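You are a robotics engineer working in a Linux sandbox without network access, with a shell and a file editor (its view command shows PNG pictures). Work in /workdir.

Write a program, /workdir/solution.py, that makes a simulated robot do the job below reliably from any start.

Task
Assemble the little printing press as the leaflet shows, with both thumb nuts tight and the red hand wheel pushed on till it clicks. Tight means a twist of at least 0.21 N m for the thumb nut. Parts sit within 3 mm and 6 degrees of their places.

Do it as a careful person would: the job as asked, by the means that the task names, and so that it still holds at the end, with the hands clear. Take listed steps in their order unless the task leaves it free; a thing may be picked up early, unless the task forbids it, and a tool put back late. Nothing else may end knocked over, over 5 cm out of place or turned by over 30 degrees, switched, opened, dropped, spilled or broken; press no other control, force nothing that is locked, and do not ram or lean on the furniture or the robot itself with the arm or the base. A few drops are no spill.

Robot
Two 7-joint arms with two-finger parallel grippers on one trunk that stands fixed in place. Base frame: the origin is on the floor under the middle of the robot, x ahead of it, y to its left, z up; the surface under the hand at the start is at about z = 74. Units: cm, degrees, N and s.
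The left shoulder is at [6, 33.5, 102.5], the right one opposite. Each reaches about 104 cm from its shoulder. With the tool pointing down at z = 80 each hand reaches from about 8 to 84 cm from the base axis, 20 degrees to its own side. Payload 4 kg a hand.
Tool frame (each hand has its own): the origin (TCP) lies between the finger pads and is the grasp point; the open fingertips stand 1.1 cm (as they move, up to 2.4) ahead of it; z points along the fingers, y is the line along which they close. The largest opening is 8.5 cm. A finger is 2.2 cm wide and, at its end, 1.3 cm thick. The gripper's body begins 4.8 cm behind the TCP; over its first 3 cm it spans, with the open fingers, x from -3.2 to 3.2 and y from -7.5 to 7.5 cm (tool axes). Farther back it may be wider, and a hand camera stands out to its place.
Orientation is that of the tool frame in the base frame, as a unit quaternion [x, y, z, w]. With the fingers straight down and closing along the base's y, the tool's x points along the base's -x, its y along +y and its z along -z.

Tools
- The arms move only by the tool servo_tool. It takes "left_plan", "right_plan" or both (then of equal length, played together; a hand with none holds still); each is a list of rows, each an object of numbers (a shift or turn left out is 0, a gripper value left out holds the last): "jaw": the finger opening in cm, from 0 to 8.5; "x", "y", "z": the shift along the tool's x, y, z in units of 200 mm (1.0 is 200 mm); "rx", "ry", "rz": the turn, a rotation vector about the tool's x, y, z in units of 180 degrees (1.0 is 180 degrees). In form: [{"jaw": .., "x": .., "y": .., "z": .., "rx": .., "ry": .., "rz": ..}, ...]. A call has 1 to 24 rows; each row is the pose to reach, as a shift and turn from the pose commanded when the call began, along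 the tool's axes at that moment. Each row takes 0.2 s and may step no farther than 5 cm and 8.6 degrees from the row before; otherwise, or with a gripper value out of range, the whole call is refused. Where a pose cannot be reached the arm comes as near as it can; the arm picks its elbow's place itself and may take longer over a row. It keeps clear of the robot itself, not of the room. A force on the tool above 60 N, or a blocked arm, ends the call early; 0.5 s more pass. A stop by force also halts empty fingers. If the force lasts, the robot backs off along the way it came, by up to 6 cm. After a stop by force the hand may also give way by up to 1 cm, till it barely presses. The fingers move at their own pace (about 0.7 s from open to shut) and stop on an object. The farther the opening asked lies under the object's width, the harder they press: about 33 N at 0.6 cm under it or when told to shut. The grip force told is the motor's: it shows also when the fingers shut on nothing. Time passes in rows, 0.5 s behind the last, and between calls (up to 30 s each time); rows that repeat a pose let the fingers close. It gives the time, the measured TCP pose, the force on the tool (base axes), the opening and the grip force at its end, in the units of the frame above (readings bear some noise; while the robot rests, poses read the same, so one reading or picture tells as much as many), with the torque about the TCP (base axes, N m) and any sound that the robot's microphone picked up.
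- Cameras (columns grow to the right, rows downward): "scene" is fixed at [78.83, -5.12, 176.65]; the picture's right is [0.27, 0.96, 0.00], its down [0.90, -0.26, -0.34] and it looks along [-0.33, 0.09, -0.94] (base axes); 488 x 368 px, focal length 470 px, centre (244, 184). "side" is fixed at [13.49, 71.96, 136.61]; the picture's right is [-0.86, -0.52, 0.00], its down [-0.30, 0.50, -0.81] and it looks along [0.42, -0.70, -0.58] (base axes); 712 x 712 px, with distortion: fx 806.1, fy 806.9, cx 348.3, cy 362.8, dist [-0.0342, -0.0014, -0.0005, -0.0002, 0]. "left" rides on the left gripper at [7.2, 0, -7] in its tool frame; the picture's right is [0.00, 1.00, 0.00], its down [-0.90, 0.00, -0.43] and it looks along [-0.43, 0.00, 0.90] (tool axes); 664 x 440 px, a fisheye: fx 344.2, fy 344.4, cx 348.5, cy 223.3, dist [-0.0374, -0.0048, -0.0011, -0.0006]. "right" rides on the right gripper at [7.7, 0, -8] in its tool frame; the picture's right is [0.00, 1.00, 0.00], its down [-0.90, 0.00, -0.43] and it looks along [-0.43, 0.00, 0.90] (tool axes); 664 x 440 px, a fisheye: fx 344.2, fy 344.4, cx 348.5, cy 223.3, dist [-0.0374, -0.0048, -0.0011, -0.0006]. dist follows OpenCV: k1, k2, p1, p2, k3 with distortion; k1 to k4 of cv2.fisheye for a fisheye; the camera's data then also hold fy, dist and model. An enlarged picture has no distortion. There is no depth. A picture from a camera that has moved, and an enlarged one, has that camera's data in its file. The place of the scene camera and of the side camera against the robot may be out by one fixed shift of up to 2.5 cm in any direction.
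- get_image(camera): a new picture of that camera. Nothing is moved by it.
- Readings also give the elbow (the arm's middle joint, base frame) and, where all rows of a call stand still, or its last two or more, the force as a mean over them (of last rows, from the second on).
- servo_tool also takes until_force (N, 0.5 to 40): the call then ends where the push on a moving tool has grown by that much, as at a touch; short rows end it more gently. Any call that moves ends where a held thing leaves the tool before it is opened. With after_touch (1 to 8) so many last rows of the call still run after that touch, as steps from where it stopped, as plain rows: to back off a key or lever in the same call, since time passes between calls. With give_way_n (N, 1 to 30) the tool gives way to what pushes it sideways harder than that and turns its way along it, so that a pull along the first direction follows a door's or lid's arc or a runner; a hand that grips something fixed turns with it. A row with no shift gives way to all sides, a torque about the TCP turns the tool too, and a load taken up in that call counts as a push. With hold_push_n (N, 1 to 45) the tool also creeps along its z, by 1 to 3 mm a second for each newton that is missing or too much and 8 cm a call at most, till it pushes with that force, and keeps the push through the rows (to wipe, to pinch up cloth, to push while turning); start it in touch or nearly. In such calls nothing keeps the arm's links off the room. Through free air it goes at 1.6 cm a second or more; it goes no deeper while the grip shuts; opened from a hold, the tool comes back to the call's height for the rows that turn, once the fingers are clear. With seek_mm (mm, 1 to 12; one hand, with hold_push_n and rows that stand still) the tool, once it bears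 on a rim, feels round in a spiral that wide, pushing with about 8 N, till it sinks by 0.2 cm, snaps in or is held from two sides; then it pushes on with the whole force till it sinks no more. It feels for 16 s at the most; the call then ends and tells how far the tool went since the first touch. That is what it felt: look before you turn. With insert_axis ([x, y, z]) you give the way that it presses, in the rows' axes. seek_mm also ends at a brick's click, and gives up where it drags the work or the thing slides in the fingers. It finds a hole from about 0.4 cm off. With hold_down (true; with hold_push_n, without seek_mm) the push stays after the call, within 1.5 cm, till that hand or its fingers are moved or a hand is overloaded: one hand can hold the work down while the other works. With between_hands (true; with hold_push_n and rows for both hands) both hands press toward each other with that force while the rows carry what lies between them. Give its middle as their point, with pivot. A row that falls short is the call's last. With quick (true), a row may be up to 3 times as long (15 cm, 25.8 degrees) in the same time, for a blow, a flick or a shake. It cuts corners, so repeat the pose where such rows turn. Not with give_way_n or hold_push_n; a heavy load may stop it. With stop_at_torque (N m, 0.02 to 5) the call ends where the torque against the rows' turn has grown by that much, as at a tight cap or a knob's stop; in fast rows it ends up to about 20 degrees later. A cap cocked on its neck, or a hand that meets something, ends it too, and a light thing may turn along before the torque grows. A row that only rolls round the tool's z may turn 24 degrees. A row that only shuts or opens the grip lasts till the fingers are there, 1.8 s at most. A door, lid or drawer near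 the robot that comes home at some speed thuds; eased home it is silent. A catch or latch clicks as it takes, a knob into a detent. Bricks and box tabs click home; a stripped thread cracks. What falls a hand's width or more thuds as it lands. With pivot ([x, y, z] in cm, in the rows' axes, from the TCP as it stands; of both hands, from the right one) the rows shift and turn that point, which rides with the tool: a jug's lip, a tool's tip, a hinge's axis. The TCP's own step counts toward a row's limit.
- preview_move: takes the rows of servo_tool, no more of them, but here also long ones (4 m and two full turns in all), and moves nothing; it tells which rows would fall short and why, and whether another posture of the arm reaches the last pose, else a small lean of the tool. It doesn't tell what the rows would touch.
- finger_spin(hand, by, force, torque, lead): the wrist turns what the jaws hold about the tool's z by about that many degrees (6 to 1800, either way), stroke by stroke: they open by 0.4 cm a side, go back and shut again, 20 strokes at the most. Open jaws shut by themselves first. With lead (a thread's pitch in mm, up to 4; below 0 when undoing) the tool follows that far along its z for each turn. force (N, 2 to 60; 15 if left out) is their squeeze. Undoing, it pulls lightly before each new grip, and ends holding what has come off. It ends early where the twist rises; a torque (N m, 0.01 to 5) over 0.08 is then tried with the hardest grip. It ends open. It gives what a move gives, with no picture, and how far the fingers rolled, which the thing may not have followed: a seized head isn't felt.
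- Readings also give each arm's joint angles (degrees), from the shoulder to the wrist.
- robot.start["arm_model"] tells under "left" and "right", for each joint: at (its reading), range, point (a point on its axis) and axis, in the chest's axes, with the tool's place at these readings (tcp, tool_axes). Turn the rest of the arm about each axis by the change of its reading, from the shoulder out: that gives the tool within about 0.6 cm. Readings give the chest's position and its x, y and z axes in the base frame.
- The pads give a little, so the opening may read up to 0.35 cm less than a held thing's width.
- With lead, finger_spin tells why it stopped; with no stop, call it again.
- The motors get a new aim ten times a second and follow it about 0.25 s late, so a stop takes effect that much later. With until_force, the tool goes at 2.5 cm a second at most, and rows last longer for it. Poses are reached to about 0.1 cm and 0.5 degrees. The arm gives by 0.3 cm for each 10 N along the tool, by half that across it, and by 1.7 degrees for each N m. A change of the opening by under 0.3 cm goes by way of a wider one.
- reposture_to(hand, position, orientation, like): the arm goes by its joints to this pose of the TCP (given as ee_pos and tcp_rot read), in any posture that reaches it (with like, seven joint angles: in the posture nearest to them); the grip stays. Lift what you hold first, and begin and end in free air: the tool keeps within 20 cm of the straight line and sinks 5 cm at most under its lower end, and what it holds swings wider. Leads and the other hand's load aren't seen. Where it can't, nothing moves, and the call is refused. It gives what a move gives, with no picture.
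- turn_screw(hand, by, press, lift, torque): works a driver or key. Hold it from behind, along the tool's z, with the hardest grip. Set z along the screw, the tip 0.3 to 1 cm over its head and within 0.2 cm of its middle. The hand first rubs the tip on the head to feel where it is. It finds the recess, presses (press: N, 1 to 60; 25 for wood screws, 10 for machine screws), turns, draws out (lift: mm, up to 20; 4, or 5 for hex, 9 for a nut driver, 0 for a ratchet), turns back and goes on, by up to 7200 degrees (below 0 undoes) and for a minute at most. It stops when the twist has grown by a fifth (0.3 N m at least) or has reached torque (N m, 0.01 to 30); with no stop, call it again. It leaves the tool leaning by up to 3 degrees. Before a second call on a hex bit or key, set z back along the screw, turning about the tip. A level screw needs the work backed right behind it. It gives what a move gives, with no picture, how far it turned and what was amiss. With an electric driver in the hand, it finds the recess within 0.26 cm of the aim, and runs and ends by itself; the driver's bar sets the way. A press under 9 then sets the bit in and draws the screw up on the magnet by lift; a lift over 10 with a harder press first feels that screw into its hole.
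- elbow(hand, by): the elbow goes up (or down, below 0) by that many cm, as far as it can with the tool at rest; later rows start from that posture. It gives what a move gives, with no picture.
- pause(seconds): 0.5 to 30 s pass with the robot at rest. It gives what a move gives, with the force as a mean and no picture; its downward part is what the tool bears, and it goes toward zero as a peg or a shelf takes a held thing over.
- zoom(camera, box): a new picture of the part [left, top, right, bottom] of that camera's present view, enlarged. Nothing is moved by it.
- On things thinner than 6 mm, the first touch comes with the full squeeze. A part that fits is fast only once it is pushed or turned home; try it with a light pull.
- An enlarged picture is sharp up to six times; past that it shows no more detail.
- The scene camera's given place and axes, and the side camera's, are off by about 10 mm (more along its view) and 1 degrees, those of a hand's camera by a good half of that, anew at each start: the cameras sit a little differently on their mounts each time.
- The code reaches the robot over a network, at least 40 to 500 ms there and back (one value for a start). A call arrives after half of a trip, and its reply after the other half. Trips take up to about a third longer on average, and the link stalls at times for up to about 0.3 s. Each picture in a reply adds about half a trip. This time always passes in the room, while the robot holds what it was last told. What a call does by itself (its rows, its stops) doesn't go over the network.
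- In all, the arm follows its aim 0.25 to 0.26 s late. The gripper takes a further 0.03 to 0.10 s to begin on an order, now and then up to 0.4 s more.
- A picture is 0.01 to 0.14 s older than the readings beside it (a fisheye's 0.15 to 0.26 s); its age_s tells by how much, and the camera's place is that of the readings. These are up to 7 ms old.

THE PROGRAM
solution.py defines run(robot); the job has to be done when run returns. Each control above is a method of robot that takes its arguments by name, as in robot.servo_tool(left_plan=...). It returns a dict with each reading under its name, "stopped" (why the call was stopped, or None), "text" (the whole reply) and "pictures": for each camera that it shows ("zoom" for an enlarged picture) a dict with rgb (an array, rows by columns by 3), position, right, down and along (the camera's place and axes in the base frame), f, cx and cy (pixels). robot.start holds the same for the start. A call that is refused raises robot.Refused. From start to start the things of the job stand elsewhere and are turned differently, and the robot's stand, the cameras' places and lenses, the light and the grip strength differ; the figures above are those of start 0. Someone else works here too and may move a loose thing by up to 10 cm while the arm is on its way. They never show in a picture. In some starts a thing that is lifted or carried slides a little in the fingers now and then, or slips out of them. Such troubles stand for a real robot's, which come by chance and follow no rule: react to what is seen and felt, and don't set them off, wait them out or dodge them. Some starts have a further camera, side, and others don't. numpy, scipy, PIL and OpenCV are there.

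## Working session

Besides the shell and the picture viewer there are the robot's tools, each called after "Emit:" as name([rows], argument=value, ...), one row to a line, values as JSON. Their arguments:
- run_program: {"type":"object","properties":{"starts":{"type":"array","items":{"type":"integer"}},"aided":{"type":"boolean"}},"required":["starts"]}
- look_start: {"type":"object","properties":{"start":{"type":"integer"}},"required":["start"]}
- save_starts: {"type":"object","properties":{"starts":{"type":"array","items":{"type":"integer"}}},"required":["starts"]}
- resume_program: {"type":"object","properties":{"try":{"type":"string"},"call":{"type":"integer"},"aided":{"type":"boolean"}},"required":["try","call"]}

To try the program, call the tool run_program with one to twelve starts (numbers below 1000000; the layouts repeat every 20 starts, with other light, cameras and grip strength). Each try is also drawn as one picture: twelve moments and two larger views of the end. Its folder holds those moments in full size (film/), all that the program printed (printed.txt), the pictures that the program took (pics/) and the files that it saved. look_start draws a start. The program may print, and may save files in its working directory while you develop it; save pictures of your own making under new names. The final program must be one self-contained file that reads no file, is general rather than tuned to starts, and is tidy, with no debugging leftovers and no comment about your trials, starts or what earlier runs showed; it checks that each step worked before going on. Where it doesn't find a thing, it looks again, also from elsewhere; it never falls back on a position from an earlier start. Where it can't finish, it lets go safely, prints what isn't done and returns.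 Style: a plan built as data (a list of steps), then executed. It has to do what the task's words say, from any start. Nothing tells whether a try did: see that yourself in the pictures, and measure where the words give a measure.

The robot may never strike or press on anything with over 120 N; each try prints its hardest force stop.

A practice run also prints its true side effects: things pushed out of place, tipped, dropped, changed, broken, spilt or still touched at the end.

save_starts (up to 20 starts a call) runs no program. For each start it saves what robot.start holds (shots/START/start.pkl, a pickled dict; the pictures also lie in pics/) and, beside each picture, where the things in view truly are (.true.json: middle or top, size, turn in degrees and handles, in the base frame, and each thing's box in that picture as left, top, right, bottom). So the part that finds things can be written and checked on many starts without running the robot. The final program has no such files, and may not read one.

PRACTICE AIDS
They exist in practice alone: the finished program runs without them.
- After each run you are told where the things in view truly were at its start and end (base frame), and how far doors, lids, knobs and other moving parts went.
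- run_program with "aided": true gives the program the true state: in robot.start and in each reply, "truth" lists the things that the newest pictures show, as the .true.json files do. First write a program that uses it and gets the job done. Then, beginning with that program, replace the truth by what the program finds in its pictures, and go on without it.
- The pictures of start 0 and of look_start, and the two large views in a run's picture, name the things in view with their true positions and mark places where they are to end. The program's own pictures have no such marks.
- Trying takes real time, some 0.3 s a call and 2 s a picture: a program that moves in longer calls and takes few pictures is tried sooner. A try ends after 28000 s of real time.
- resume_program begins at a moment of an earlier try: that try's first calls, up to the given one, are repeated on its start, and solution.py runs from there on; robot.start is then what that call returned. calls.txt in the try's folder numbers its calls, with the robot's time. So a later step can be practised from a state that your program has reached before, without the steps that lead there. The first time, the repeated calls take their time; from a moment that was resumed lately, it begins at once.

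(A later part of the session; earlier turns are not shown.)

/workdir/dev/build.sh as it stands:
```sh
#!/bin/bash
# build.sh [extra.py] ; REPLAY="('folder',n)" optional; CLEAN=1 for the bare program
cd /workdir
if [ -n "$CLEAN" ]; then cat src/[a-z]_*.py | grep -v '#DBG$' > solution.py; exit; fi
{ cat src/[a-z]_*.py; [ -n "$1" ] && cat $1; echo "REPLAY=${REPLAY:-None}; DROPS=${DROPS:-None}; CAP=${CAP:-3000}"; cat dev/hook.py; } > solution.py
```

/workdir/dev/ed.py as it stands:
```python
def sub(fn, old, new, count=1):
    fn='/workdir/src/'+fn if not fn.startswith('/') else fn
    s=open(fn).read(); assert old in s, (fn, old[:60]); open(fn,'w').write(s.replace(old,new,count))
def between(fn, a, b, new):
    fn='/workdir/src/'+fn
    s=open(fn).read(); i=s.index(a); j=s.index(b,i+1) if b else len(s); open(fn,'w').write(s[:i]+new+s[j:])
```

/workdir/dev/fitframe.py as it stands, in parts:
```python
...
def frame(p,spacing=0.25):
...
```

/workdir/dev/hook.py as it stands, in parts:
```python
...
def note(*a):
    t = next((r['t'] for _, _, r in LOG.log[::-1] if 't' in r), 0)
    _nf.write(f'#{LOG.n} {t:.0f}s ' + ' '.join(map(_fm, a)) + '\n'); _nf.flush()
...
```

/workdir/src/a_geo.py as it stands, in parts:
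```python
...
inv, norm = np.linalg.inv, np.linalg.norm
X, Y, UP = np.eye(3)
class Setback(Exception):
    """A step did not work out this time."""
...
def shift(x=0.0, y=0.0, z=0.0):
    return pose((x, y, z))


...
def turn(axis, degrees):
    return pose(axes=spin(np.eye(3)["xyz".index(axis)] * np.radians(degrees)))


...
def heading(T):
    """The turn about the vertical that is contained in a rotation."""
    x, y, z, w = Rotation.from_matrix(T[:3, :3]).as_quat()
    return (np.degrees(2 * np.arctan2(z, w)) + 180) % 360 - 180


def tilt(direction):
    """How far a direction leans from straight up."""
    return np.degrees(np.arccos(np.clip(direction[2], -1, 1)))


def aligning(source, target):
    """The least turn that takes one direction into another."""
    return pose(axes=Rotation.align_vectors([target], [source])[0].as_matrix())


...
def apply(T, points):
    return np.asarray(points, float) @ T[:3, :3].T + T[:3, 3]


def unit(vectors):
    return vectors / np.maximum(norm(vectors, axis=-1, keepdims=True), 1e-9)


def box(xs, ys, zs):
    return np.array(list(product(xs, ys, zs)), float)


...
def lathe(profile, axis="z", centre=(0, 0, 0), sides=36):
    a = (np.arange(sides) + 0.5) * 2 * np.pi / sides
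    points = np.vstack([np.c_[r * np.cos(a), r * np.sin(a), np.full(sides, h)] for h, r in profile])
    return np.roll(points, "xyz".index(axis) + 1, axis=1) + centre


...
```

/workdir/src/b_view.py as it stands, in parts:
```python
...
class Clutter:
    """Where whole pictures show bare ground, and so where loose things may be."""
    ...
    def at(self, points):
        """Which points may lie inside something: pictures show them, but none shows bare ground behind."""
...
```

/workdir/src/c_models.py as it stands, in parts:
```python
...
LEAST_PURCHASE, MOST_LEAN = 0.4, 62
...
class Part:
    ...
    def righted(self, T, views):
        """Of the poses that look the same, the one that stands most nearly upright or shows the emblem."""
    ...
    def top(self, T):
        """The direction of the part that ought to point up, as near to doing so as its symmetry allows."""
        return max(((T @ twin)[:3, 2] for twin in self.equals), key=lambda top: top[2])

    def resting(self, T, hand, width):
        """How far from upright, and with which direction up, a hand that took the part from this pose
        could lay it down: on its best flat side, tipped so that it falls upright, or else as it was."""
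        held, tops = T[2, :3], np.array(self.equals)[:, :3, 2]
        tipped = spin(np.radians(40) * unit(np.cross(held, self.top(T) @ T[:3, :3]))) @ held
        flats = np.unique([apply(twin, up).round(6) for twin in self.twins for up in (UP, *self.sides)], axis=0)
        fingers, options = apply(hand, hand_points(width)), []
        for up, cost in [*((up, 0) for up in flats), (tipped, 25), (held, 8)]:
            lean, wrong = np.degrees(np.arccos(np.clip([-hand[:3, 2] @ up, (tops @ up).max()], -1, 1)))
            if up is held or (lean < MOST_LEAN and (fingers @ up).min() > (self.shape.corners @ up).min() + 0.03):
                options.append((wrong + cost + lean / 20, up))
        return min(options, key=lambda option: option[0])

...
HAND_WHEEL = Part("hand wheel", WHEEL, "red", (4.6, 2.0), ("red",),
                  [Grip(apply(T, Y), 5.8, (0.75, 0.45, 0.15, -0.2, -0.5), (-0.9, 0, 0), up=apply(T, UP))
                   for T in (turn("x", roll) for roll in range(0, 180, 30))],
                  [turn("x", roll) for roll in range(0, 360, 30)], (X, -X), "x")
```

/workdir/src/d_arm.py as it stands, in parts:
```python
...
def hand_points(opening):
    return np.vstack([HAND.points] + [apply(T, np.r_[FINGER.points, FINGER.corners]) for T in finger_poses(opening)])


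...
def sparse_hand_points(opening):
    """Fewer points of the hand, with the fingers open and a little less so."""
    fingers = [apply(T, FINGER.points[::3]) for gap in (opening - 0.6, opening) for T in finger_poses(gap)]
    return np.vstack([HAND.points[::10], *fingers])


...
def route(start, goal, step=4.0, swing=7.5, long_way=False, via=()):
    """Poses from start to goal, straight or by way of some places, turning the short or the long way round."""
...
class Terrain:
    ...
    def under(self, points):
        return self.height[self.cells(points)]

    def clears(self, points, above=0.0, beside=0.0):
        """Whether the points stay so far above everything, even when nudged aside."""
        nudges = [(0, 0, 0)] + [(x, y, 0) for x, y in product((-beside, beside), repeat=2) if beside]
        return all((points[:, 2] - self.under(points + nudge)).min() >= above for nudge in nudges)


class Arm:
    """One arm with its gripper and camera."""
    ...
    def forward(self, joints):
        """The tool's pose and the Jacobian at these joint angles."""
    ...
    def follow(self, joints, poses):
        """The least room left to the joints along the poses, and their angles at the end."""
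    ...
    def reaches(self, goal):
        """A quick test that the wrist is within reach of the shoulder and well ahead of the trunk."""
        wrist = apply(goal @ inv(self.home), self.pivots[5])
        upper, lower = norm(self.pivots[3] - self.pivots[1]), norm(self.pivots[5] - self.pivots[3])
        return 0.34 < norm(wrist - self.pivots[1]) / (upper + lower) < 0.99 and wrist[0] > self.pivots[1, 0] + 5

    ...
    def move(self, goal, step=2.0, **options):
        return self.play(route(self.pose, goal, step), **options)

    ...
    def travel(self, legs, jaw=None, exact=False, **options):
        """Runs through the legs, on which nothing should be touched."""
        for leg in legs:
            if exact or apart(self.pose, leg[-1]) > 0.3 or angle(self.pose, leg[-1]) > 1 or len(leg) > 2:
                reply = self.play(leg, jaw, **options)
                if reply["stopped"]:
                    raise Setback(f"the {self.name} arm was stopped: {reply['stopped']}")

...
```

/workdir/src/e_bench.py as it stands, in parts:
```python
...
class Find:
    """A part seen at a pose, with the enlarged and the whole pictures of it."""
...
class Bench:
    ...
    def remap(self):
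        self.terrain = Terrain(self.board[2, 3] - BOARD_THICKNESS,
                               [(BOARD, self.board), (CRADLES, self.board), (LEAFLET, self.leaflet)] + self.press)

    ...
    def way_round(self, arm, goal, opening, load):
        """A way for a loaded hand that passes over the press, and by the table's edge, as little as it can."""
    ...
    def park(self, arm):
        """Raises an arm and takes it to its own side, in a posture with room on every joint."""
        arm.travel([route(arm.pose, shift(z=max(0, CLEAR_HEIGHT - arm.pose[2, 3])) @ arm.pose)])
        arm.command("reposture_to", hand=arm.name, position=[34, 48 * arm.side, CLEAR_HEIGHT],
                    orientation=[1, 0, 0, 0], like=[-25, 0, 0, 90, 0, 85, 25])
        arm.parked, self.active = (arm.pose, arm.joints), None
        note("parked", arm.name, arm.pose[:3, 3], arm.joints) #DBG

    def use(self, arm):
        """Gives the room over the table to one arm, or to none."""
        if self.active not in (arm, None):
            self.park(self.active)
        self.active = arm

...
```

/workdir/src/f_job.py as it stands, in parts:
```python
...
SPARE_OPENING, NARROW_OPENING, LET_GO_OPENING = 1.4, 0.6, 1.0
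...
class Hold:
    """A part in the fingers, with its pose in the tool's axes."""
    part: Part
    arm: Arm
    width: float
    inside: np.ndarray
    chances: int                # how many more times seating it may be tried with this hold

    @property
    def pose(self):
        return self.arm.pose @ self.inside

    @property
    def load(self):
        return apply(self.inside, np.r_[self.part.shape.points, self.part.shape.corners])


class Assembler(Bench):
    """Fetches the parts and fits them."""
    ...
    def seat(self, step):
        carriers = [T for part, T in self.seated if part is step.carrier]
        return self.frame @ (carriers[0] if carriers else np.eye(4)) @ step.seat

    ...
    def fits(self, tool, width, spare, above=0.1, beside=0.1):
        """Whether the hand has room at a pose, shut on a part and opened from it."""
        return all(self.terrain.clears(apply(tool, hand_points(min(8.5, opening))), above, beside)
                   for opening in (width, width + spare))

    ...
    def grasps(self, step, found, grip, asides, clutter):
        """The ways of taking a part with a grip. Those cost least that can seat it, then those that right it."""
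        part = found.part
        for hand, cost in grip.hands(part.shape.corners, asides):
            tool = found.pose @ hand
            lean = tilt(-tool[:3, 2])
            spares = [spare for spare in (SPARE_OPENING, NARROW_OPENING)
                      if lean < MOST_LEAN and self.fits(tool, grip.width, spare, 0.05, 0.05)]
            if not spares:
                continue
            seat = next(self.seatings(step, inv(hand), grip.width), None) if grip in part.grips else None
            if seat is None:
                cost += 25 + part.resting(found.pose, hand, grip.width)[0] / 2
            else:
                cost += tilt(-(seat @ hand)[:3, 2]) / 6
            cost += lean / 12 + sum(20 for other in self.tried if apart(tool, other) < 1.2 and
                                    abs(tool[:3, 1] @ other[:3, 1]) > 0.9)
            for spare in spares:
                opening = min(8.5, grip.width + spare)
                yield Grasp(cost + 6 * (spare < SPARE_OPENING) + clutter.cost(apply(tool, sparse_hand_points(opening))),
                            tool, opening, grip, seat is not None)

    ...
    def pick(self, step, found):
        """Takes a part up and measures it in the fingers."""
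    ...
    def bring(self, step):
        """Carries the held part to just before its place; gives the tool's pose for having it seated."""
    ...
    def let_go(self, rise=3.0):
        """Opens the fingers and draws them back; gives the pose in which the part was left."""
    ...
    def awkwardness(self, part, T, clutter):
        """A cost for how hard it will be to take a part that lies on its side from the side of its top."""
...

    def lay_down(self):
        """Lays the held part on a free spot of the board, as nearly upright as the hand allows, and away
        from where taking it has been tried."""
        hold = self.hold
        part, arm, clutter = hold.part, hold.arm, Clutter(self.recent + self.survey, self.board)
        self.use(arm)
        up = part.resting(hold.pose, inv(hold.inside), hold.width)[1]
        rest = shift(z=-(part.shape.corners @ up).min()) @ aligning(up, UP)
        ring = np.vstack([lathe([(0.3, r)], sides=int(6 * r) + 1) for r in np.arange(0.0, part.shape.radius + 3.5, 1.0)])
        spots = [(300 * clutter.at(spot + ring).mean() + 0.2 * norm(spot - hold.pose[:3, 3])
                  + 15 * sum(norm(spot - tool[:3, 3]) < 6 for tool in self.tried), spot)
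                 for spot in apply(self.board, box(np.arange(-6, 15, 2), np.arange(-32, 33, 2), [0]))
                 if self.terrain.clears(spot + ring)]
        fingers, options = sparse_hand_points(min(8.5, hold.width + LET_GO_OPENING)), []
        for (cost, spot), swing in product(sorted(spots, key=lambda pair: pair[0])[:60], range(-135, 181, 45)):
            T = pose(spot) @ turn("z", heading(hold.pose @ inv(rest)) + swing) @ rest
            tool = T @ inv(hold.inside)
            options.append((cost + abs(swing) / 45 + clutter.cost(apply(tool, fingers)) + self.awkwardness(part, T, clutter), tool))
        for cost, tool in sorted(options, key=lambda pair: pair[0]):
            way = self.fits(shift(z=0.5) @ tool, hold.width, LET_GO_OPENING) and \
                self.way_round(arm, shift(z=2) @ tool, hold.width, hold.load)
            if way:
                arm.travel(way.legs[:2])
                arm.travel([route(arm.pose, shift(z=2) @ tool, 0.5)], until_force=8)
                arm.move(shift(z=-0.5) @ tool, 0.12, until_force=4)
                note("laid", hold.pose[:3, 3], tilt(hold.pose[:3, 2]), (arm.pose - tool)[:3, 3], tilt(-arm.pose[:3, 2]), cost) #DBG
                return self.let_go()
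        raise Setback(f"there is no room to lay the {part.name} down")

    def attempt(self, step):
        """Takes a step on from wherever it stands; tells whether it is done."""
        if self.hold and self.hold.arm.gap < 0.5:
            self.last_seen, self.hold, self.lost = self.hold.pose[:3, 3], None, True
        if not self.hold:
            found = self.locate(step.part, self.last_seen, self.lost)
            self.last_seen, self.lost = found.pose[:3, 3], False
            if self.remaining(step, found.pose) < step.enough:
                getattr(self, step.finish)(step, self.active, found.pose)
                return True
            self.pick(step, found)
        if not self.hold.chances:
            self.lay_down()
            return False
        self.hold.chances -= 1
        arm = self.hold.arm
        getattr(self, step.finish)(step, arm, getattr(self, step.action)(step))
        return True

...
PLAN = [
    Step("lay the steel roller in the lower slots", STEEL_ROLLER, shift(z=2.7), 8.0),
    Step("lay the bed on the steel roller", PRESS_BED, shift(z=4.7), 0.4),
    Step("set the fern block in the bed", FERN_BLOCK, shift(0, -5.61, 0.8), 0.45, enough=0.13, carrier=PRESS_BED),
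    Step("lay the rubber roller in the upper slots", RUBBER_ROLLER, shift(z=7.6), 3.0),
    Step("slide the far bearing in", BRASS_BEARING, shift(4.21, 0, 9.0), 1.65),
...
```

```bash
cd /workdir; cat > dev/t_right.py <<'E'
# geometric dry run of the righting logic: python dev/t_right.py seed count [part words]
exec(open('/workdir/dev/core.py').read())
import time
st=pickle.load(open('/workdir/shots/0/start.pkl','rb'))
class R:
    Refused=KeyError; start=st
class V:
    blockers=[]
def setarm(a,T,j):
    a.readings[a.name+'_ee_pos']=T[:3,3]; a.readings[a.name+'_tcp_rot']=Rotation.from_matrix(T[:3,:3]).as_quat(); a.readings[a.name+'_joint angles']=j
def command(a,control,**k):
    if control=='reposture_to':
        T=pose(k['position'],Rotation.from_quat(k['orientation']).as_matrix()); j=np.array(k['like'],float)
        j=a.follow(j,route(a.forward(j)[0],T))[1]; setarm(a,T,j)
    return dict(stopped=None)
def play(a,poses,jaw=None,**o):
    room,j=a.follow(a.joints,poses); setarm(a,poses[-1],j); return dict(stopped=None)
Arm.command,Arm.play,Arm.look=command,play,lambda a,*x,**k:V()
Arm.set_jaw=lambda a,o:a.readings.__setitem__(a.name+'_finger_gap',o or G['w'])
G={}
fit=lambda shape,T,*a,**k:T
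support=lambda *a,**k:1.0
Assembler.measure_hold=lambda s,r=0:V()
Assembler.refit_frame=lambda s,v:True
_ap=Assembler.approaches
def ap(s,step,found):
    for w,g in _ap(s,step,found):
        G['w']=g.grip.width; G['log'].append(f"{w.arm.name[0]}{'F' if g.final else 'r' if g.grip not in found.part.grips else 'n'} lean{tilt(-g.tool[:3,2]):.0f} c{g.cost:.0f}"); yield w,g
Assembler.approaches=ap
def settle(part,T,level):
    """falls on to the nearest flat side"""
    ups=[apply(tw,u) for tw in part.twins for u in (UP,*part.sides)]
    up=max(ups,key=lambda u:u@T[2,:3]); Rm=aligning(T[:3,:3]@up,UP)[:3,:3]@T[:3,:3]
    return pose([*T[:2,3],level-(part.shape.corners@up).min()],Rm)
rng=np.random.default_rng(int(sys.argv[1]))
for n in range(int(sys.argv[2])):
    steps=[k for k,s in enumerate(PLAN) if len(sys.argv)<4 or any(w in s.part.name for w in sys.argv[3:])]
    k=rng.choice(steps); step=PLAN[k]; part=step.part
    A=Assembler(R()); A.frame=A.board=shift(rng.uniform(35,50),rng.uniform(-10,15),74.6)@turn('z',rng.uniform(-3,3)); A.leaflet=A.frame@shift(21.4,0,-.6)
    for s in PLAN[:k]: A.seated.append((s.part,inv(A.frame)@A.seat(s)))
    A.remap()
    for a in A.arms: A.park(a)
    while True:
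        ups=[UP,*part.sides]+([unit(np.array([-1,0,1.]))] if part is HAND_WHEEL else []); up=ups[rng.integers(len(ups))]
        xy=rng.uniform((-16,-34),(19,34)) if rng.random()<.5 else rng.uniform((-10,-14),(10,14))
        T=A.frame@shift(*xy)@turn('z',rng.uniform(0,360))@aligning(up,UP)
        pts=apply(T,np.r_[part.shape.points,part.shape.corners]); h=A.terrain.under(pts)
        if np.ptp(h)<.05: T[2,3]+=h.max()-pts[:,2].min(); break
    t=time.time(); G['log']=[]; rel=(inv(A.frame)@T)[:3,3].round(1); res='LOOP'
    for it in range(8):
        if part.axle=='x': T=part.righted(T,[])
        elif part.emblem is None: T=part.righted(T,[])
        try:
            A.pick(step,Find(part,T,[],[]))
            if A.hold.chances:
                try: A.bring(step); res='ok'; break
                except Setback as e: G['log'].append(str(e))
            T=A.lay_down(); T=settle(part,T,74.6); G['log'].append(f"laid {(inv(A.frame)@T)[:2,3].round()} t{tilt(part.top(T)):.0f}")
        except Setback as e:
            res='FAIL '+str(e); break
    print(res,part.name,np.round(up,1),rel,'frame',A.frame[:2,3].round(),'|','; '.join(G['log']),f'{time.time()-t:.0f}s',flush=True)
E
(timeout 500 python dev/t_right.py 1 30 > /tmp/r1.txt 2>&1 &) ; timeout 500 python dev/t_right.py 2 30 > /tmp/r2.txt 2>&1; sleep 20; cat /tmp/r1.txt /tmp/r2.txt | cut -c1-250
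```

```text
ok bearing [1. 0. 0.] [-1.2 22.3  1. ] frame [49. -6.] | ln lean0 c64; laid [ 4. 24.] t90; ln lean45 c32; laid [ 4. 28.] t0; lF lean0 c1 11s
LOOP top plate [0. 1. 0.] [ 11.6 -13.4   2.9] frame [35.  9.] | rr lean0 c72; laid [ 12. -18.] t90; rr lean0 c72; laid [ 12. -22.] t90; rr lean0 c71; laid [ 12. -26.] t90; rr lean0 c71; laid [  8. -26.] t90; rr lean0 c72; laid [  8. -30.] t90; rr lea
ok hand wheel [1. 0. 0.] [  8.3 -12.9   1.6] frame [41. -5.] | rn lean30 c32; laid [ 14. -12.] t0; rF lean0 c0 8s
ok thumb nut [1. 0. 0.] [13.9 24.6  1.4] frame [42. -8.] | lF lean45 c13 1s
ok rubber roller [0. 0. 1.] [ 7.6 28.5  1.4] frame [ 39. -10.] | lF lean0 c0 1s
ok bearing [1. 0. 0.] [ 13.1 -29.7   1. ] frame [48.  7.] | rn lean45 c32; laid [  8. -32.] t0; rF lean0 c1 4s
ok thumb nut [0. 0. 1.] [ -2.1 -33.6   0.8] frame [37. -1.] | rF lean0 c0 2s
ok top plate [0. 0. 1.] [10.7 13.5  0.5] frame [41. -7.] | lF lean0 c0 1s
LOOP press bed [-0. -0. -1.] [-2.2 30.   0.5] frame [41.  7.] | ln lean0 c115; laid [-2. 30.] t180; ln lean0 c115; laid [ 4. 32.] t180; ln lean0 c115; laid [ 4. 32.] t180; ln lean0 c115; laid [10. 32.] t180; ln lean0 c115; laid [10. 32.] t180; ln lea
ok steel roller [0. 0. 1.] [ 18.  -14.6   1.4] frame [46. -1.] | rr lean60 c79; laid [ 12. -16.] t0; rF lean0 c0 3s
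ok hand wheel [-0.7  0.   0.7] [ 11.4 -16.9   1.9] frame [42. -5.] | rF lean15 c6 2s
ok thumb nut [1. 0. 0.] [-9.3 -8.8  1.4] frame [43.  9.] | ln lean0 c63; laid [  8. -14.] t90; lF lean60 c10 6s
ok bearing [1. 0. 0.] [-7.1  6.1  1. ] frame [37. 14.] | rn lean15 c67; laid [-2. 22.] t90; ln lean45 c32; laid [ 8. 22.] t0; lF lean0 c1 9s
ok bearing [0. 0. 1.] [-1.  12.8  0.8] frame [36. -6.] | lF lean0 c1 1s
ok fern block [0. 1. 0.] [ -6.7 -14.4   2. ] frame [45. 11.] | rn lean60 c31; laid [  4. -26.] t0; rF lean0 c0 5s
ok bearing [-0. -0. -1.] [  8.  -23.4   0.8] frame [46.  6.] | rn lean30 c75; laid [  8. -28.] t90; lF lean60 c14 6s
ok steel roller [0. 0. 1.] [ 0.2 26.1  1.4] frame [35. -8.] | lF lean0 c0 1s
LOOP top plate [0. 1. 0.] [ 8.9 -4.2  2.9] frame [47. -8.] | rr lean15 c73; laid [ 12. -16.] t90; rr lean0 c72; laid [ 12. -22.] t90; rr lean0 c72; laid [ 12. -26.] t90; rr lean0 c72; laid [  8. -26.] t90; rr lean0 c72; laid [  8. -30.] t90; rr lean0
ok bearing [-0. -0. -1.] [ 13.3 -30.2   0.8] frame [37. -3.] | rn lean30 c75; laid [ 14. -26.] t90; rF lean60 c14 6s
ok hand wheel [0. 0. 1.] [-14.    9.5   2.3] frame [43.  6.] | lF lean0 c0 2s
ok steel roller [0. 0. 1.] [ 13.2 -30.5   1.4] frame [36. -8.] | rF lean0 c0 1s
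ok rubber roller [0. 0. 1.] [ -5.  -11.2   1.4] frame [49.  7.] | rF lean0 c2 1s
ok thumb nut [1. 0. 0.] [12.5 -2.3  1.4] frame [45. -0.] | rF lean60 c10 1s
ok bearing [0. 1. 0.] [  8.9 -19.3   1. ] frame [39. 14.] | rn lean15 c64; laid [  6. -24.] t90; lF lean60 c14 5s
LOOP top plate [0. 1. 0.] [  5.5 -31.4   2.9] frame [43.  0.] | rr lean0 c72; laid [  8. -28.] t90; rr lean0 c72; laid [ 12. -28.] t90; rr lean0 c71; laid [ 12. -24.] t90; rr lean0 c71; laid [ 12. -20.] t90; rr lean0 c71; laid [ 12. -16.] t90; rr lea
ok hand wheel [1. 0. 0.] [12.   9.7  1.6] frame [38. 15.] | ln lean30 c32; laid [10. 16.] t0; lF lean0 c0 9s
ok thumb nut [-0. -0. -1.] [-1.5 11.7  0.8] frame [38. -7.] | rn lean30 c76; laid [-6. 24.] t90; lF lean45 c12 6s
ok thumb nut [0. 0. 1.] [-10.   -9.5   0.8] frame [38. -6.] | rF lean0 c0 2s
ok fern block [1. 0. 0.] [9.3 7.4 1.8] frame [39. 14.] | ln lean60 c32; laid [14.  6.] t0; lF lean0 c0 4s
ok bearing [1. 0. 0.] [ 7.8 11.4  1. ] frame [47. -3.] | rn lean45 c38; laid [12. 12.] t0; rF lean0 c1 5s
ok thumb nut [1. 0. 0.] [ -9.4 -10.5   1.4] frame [39. 10.] | ln lean0 c63; laid [  2. -24.] t90; rF lean45 c11 6s
LOOP top plate [0. 1. 0.] [  8.3 -26.7   2.9] frame [48.  9.] | rr lean0 c72; laid [ 10. -30.] t90; rr lean0 c72; laid [ 14. -30.] t90; rr lean0 c72; laid [ 12. -26.] t90; rr lean0 c71; laid [ 12. -22.] t90; rr lean0 c71; laid [ 12. -18.] t90; rr lea
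ok hand wheel [0. 0. 1.] [  8.2 -10.9   2.9] frame [38. 12.] | lF lean0 c0 1s
FAIL there is no room to lay the thumb nut down thumb nut [-0. -0. -1.] [15.4 22.8  0.8] frame [38. -7.] | ln lean30 c76 9s
ok thumb nut [1. 0. 0.] [-10.  -21.7   1.4] frame [50.  5.] | rn lean0 c70; laid [  2. -24.] t90; lF lean45 c11 5s
ok bearing [1. 0. 0.] [-5.6 29.   1. ] frame [ 37. -10.] | ln lean0 c63; laid [ 2. 30.] t90; ln lean45 c32; laid [ 2. 26.] t0; lF lean0 c1 10s
ok steel roller [0. 0. 1.] [-9.9 -9.9  1.4] frame [ 39. -10.] | rF lean0 c0 1s
ok steel roller [0. 0. 1.] [  5.9 -12.5   1.4] frame [42. -2.] | rF lean0 c1 1s
ok thumb nut [-0. -0. -1.] [-0.4 20.7  0.8] frame [36. -4.] | rn lean30 c76; laid [-6. 24.] t90; lF lean45 c12 7s
ok thumb nut [-0. -0. -1.] [  9.4 -12.8   0.8] frame [47.  0.] | rn lean30 c76; laid [ 14. -18.] t90; rF lean60 c10 9s
LOOP top plate [0. 1. 0.] [17.9 30.2  2.9] frame [46. -5.] | lr lean0 c72; laid [14. 30.] t90; lr lean0 c72; laid [10. 30.] t90; lr lean0 c72; laid [ 6. 30.] t90; lr lean0 c72; laid [ 2. 30.] t90; lr lean0 c72; laid [-2. 30.] t90; lr lean0 c72; laid 
ok bearing [-0. -0. -1.] [-10.6  -7.4   0.8] frame [40.  7.] | rn lean30 c75; laid [  2. -26.] t90; rn lean60 c32; laid [  8. -24.] t0; rF lean0 c1 10s
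ok thumb nut [1. 0. 0.] [ 9.  -9.7  1.4] frame [49.  8.] | rn lean0 c64; laid [ 12. -14.] t90; rF lean30 c14 6s
ok thumb nut [1. 0. 0.] [-7.8 -8.5  1.4] frame [42. 13.] | lF lean45 c11 1s
ok thumb nut [1. 0. 0.] [ 8.2 -6.4  1.4] frame [ 49. -10.] | rn lean15 c67; laid [12. -4.] t90; lF lean60 c10 4s
ok fern block [0. 1. 0.] [ -3.6 -21.1   2. ] frame [36.  9.] | rn lean0 c64; laid [  4. -26.] t90; rn lean60 c31; laid [  4. -30.] t0; rF lean0 c0 9s
ok fern block [0. 0. 1.] [-15.6  26.7   0.1] frame [38. 10.] | rF lean15 c7 4s
LOOP press bed [1. 0. 0.] [  7.  -19.2   2.8] frame [37.  1.] | rr lean0 c72; laid [ 10. -28.] t90; rr lean0 c72; laid [ 10. -32.] t90; rr lean0 c72; laid [ 14. -32.] t90; rr lean0 c71; laid [10. 28.] t90; lr lean0 c71; laid [10. 32.] t90; lr lean0 c
ok bearing [-0. -0. -1.] [-9.   0.6  0.8] frame [47. 11.] | rn lean30 c75; laid [12.  0.] t90; lF lean60 c14 3s
ok rubber roller [0. 0. 1.] [  9.4 -26.8   1.4] frame [38. 12.] | rF lean0 c0 1s
ok bearing [0. 1. 0.] [ 8.3 11.7  1. ] frame [39. -6.] | lF lean60 c14 1s
ok rubber roller [0. 0. 1.] [12.1 -9.   1.4] frame [43. -2.] | rF lean0 c0 1s
ok top plate [0. 0. 1.] [11.3 14.7  0.5] frame [40. -8.] | lF lean0 c0 1s
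ok thumb nut [-0. -0. -1.] [-10.3  27.    0.8] frame [45.  2.] | ln lean30 c76; laid [-6. 30.] t90; rF lean60 c10 13s
ok fern block [0. 0. 1.] [-2.5 13.7  0.7] frame [47. 14.] | lF lean0 c1 2s
LOOP press bed [-1. -0. -0.] [-0.7 11.8  2.8] frame [35. -5.] | lr lean0 c72; laid [-2. 30.] t90; lr lean0 c72; laid [-6. 32.] t90; rr lean0 c72; laid [ 2. 32.] t90; rr lean0 c72; laid [ 6. 32.] t90; rr lean0 c72; laid [10. 32.] t90; lr lean0 c72; la
ok thumb nut [1. 0. 0.] [-0.  27.9  1.4] frame [44. -8.] | lF lean45 c12 2s
ok steel roller [0. 0. 1.] [13.2  0.8  1.4] frame [38.  4.] | lF lean0 c0 1s
LOOP press bed [1. 0. 0.] [  4.8 -21.3   2.8] frame [38. -4.] | rr lean0 c72; laid [ 10. -28.] t90; rr lean0 c72; laid [ 10. -32.] t90; rr lean0 c71; laid [ 14. -32.] t90; rr lean0 c71; laid [ 6. 32.] t90; lr lean0 c71; laid [10. 32.] t90; lr lean0 c
ok bearing [1. 0. 0.] [ 2.4 12.6  1. ] frame [48.  6.] | ln lean0 c70; laid [ 8. 14.] t90; ln lean45 c32; laid [12. 20.] t0; lF lean0 c1 10s
```

```bash
cd /workdir; cat > /tmp/e4.py <<'E'
exec(open('/workdir/dev/ed.py').read())
between('c_models.py','    def resting(','    @property\n    def equals','''    def rests(self, T, hand, width):
        """The directions of the part that a hand which took it from this pose can have up when laying it
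        down, each with a cost, the best first: flat, tipped so that it falls upright, or just as it was."""
        def height(ups):
            return -(self.shape.corners @ ups.T).min(0)

        top, back = self.top(T) @ T[:3, :3], -hand[:3, 2]
        flats = np.unique([apply(twin, up).round(6) for twin in self.twins for up in (UP, *self.sides)], axis=0)
        arc = np.radians(np.arange(0, 71, 5))[:, None]
        arc = unit(np.cos(arc) * top + np.sin(arc) * unit(back - back @ top * top))
        tipped = [arc[k] for k in (6, 9, 12) if (np.diff(height(arc[:k + 2])) > 0).all()]
        fingers, tops = apply(hand, hand_points(width)), np.array(self.equals)[:, :3, 2]
        options = [(tilt(self.top(T)) + 10, T[2, :3])]
        for up, cost in [*((up, 0) for up in flats), *((up, 40) for up in tipped)]:
            lean, wrong = np.degrees(np.arccos(np.clip([back @ up, (tops @ up).max()], -1, 1)))
            if lean < MOST_LEAN and (fingers @ up).min() + height(up) > 0.03:
                options.append((wrong + cost + lean / 20, up))
        return sorted(options, key=lambda option: option[0])

''')
sub('f_job.py','part.resting(found.pose, hand, grip.width)[0] / 2','part.rests(found.pose, hand, grip.width)[0][0] / 2')
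between('f_job.py','    def lay_down(','    def attempt(','''    def lay_poses(self):
        """Poses of the tool that lay the held part on a free spot of the board, the best first: as nearly
        upright as the hand allows, and away from where taking it has been tried."""
        hold = self.hold
        part, clutter = hold.part, Clutter(self.recent + self.survey, self.board)
        ring = np.vstack([lathe([(0.3, r)], sides=int(6 * r) + 1) for r in np.arange(0.0, part.shape.radius + 3.5, 1.0)])
        spots = [(300 * clutter.at(spot + ring).mean() + 0.2 * norm(spot - hold.pose[:3, 3])
                  + 15 * sum(norm(spot - tool[:3, 3]) < 6 for tool in self.tried), spot)
                 for spot in apply(self.board, box(np.arange(-6, 15, 2), np.arange(-32, 33, 2), [0]))
                 if self.terrain.clears(spot + ring)]
        fingers = sparse_hand_points(min(8.5, hold.width + LET_GO_OPENING))
        for _, up in part.rests(hold.pose, inv(hold.inside), hold.width):
            rest, options = shift(z=-(part.shape.corners @ up).min()) @ aligning(up, UP), []
            for (cost, spot), swing in product(sorted(spots, key=lambda pair: pair[0])[:60], range(-135, 181, 45)):
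                T = pose(spot) @ turn("z", heading(hold.pose @ inv(rest)) + swing) @ rest
                tool = T @ inv(hold.inside)
                if hold.arm.reaches(tool) and self.fits(shift(z=0.5) @ tool, hold.width, LET_GO_OPENING):
                    cost += abs(swing) / 45 + clutter.cost(apply(tool, fingers)) + self.awkwardness(part, T, clutter)
                    options.append((cost, tool))
            yield from (tool for _, tool in sorted(options, key=lambda pair: pair[0]))

    def lay_down(self):
        hold = self.hold
        arm = hold.arm
        self.use(arm)
        for tool in self.lay_poses():
            way = self.way_round(arm, shift(z=2) @ tool, hold.width, hold.load)
            if way:
                arm.travel(way.legs[:2])
                arm.travel([route(arm.pose, shift(z=2) @ tool, 0.5)], until_force=8)
                arm.move(shift(z=-0.5) @ tool, 0.12, until_force=4)
                note("laid", hold.pose[:3, 3], tilt(hold.pose[:3, 2]), (arm.pose - tool)[:3, 3], tilt(-arm.pose[:3, 2])) #DBG
                return self.let_go()
        raise Setback(f"there is no room to lay the {hold.part.name} down")

''')
s=open('/workdir/dev/t_right.py').read()
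s=s.replace("""    up=max(ups,key=lambda u:u@T[2,:3]);""","""    def ok(u):
        p=unit(T[2,:3]+np.linspace(0,1,15)[:,None]*(u-T[2,:3])); return u@T[2,:3]>.995 or (u@T[2,:3]>0 and (np.diff(-(part.shape.corners@p.T).min(0))<1e-6).all())
    up=max(ups,key=lambda u:u@T[2,:3]+ok(u));""")
s=s.replace("    t=time.time(); G['log']=[]","    if os.environ.get('ONLY') and n!=int(os.environ['ONLY']): continue\n    t=time.time(); G['log']=[]").replace("print(res,","print(n,res,")
open('/workdir/dev/t_right.py','w').write(s)
E
python /tmp/e4.py; (timeout 500 python dev/t_right.py 3 24 bed plate > /tmp/r1.txt 2>&1 &) ; timeout 500 python dev/t_right.py 2 30 > /tmp/r2.txt 2>&1; sleep 10; cat /tmp/r1.txt /tmp/r2.txt | grep -v "ok.*| .F" | cut -c1-250
```

```text
0 ok top plate [0. 1. 0.] [-5.  26.6  2.9] frame [39. 10.] | rr lean30 c72; laid [-6. 30.] t0; lF lean0 c0 3s
4 ok press bed [-0. -0. -1.] [-2.7 27.8  0.5] frame [42. 11.] | ln lean60 c92; laid [ 4. 32.] t0; lF lean0 c1 5s
5 ok press bed [-1. -0. -0.] [  0.9 -10.7   2.8] frame [40.  2.] | rr lean15 c71; laid [  8. -30.] t0; rF lean0 c1 3s
6 ok press bed [-1. -0. -0.] [ -4.1 -18.7   2.8] frame [40.  5.] | rr lean15 c71; laid [  8. -30.] t0; rF lean0 c1 2s
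7 ok press bed [-1. -0. -0.] [ 10.  -10.    2.8] frame [49. -7.] | rr lean15 c71; laid [  8. -32.] t0; rF lean0 c1 2s
9 ok press bed [-0. -0. -1.] [ 2.8 24.3  0.5] frame [41. -3.] | ln lean0 c115; laid [-2. 30.] t180; rn lean60 c92; laid [-2. 30.] t0; rF lean0 c1 8s
10 ok press bed [1. 0. 0.] [14.3 25.6  2.8] frame [41. -1.] | lr lean15 c71; laid [ 8. 32.] t0; lF lean0 c1 3s
12 ok press bed [1. 0. 0.] [-13.5  17.6   2.2] frame [45. -2.] | rr lean15 c71; laid [-6. 32.] t0; rF lean0 c1 2s
13 ok press bed [-1. -0. -0.] [-9.  -3.4  2.8] frame [45.  9.] | rr lean45 c73; laid [-6. 30.] t0; lF lean0 c1 1s
14 ok top plate [0. 1. 0.] [12.4  7.6  2.9] frame [41. 10.] | lr lean15 c72; laid [12. 16.] t0; lF lean0 c0 2s
15 ok top plate [0. 1. 0.] [-9.3 -6.3  2.9] frame [47. -9.] | rr lean0 c77; laid [ 12. -16.] t0; rF lean0 c0 3s
17 ok top plate [0. 1. 0.] [11.9 32.6  2.9] frame [39. 12.] | lr lean30 c72; laid [ 8. 30.] t0; lF lean0 c0 3s
18 ok top plate [0. 1. 0.] [  5.  -26.3   2.9] frame [43. -6.] | rr lean30 c72; laid [  6. -30.] t0; rF lean0 c0 2s
20 ok press bed [1. 0. 0.] [  2.1 -24.    2.8] frame [40. -9.] | rr lean15 c71; laid [  8. -30.] t0; rF lean0 c1 1s
22 ok top plate [0. 1. 0.] [  8.  -25.8   2.9] frame [50.  2.] | rr lean30 c72; laid [  6. -30.] t0; rF lean0 c0 2s
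23 FAIL there is no way to grasp the press bed press bed [-1. -0. -0.] [-7.1  0.6  2.8] frame [49.  8.] |  1s
0 ok thumb nut [1. 0. 0.] [ -9.4 -10.5   1.4] frame [39. 10.] | ln lean0 c62; laid [  2. -24.] t0; lF lean0 c0 6s
1 ok top plate [0. 1. 0.] [  8.3 -26.7   2.9] frame [48.  9.] | rr lean15 c72; laid [  8. -30.] t0; rF lean0 c0 3s
3 ok thumb nut [-0. -0. -1.] [15.4 22.8  0.8] frame [38. -7.] | ln lean30 c76; laid [14. 18.] t180; ln lean30 c76; laid [14. 12.] t90; rF lean60 c10 16s
4 ok thumb nut [1. 0. 0.] [-10.  -21.7   1.4] frame [50.  5.] | rn lean0 c68; laid [  6. -24.] t0; rF lean0 c0 6s
5 ok bearing [1. 0. 0.] [-5.6 29.   1. ] frame [ 37. -10.] | rn lean15 c63; laid [-2. 26.] t0; rF lean0 c1 4s
8 ok thumb nut [-0. -0. -1.] [-0.4 20.7  0.8] frame [36. -4.] | rn lean30 c76; laid [-6. 24.] t90; lF lean45 c12 4s
9 ok thumb nut [-0. -0. -1.] [  9.4 -12.8   0.8] frame [47.  0.] | rn lean30 c76; laid [ 14. -18.] t90; rF lean60 c10 6s
10 ok top plate [0. 1. 0.] [17.9 30.2  2.9] frame [46. -5.] | lr lean30 c72; laid [14. 30.] t0; lF lean0 c0 2s
11 ok bearing [-0. -0. -1.] [-10.6  -7.4   0.8] frame [40.  7.] | rn lean30 c75; laid [  2. -26.] t90; rn lean60 c32; laid [  8. -24.] t0; rF lean0 c1 8s
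12 ok thumb nut [1. 0. 0.] [ 9.  -9.7  1.4] frame [49.  8.] | rn lean0 c62; laid [ 10. -16.] t0; rF lean0 c0 4s
14 ok thumb nut [1. 0. 0.] [ 8.2 -6.4  1.4] frame [ 49. -10.] | rn lean15 c72; laid [12. -4.] t0; rF lean0 c0 3s
15 ok fern block [0. 1. 0.] [ -3.6 -21.1   2. ] frame [36.  9.] | rn lean0 c62; laid [  2. -28.] t0; rF lean0 c0 3s
17 ok press bed [1. 0. 0.] [  7.  -19.2   2.8] frame [37.  1.] | rr lean15 c71; laid [  8. -32.] t0; rF lean0 c1 3s
18 ok bearing [-0. -0. -1.] [-9.   0.6  0.8] frame [47. 11.] | rn lean30 c75; laid [12.  0.] t90; lF lean60 c14 4s
23 ok thumb nut [-0. -0. -1.] [-10.3  27.    0.8] frame [45.  2.] | ln lean30 c76; laid [-6. 30.] t90; rF lean60 c10 6s
25 ok press bed [-1. -0. -0.] [-0.7 11.8  2.8] frame [35. -5.] | lr lean15 c71; laid [-2. 30.] t0; rF lean0 c1 2s
28 ok press bed [1. 0. 0.] [  4.8 -21.3   2.8] frame [38. -4.] | rr lean15 c71; laid [ 10. -28.] t0; rF lean0 c1 2s
29 ok bearing [1. 0. 0.] [ 2.4 12.6  1. ] frame [48.  6.] | ln lean0 c70; laid [ 8. 14.] t90; ln lean45 c32; laid [12. 20.] t0; lF lean0 c1 7s
```

```bash
cd /workdir; DROPS="{'steel roller':0.2,'press bed':0.25,'fern block':0.3,'rubber roller':0.3,'bearing':0.3,'top plate':0.3,'thumb nut':0.3,'hand wheel':0.5}" CAP=4500 dev/build.sh; python -c "import ast;ast.parse(open('solution.py').read())"
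```

```text
(no output)
```

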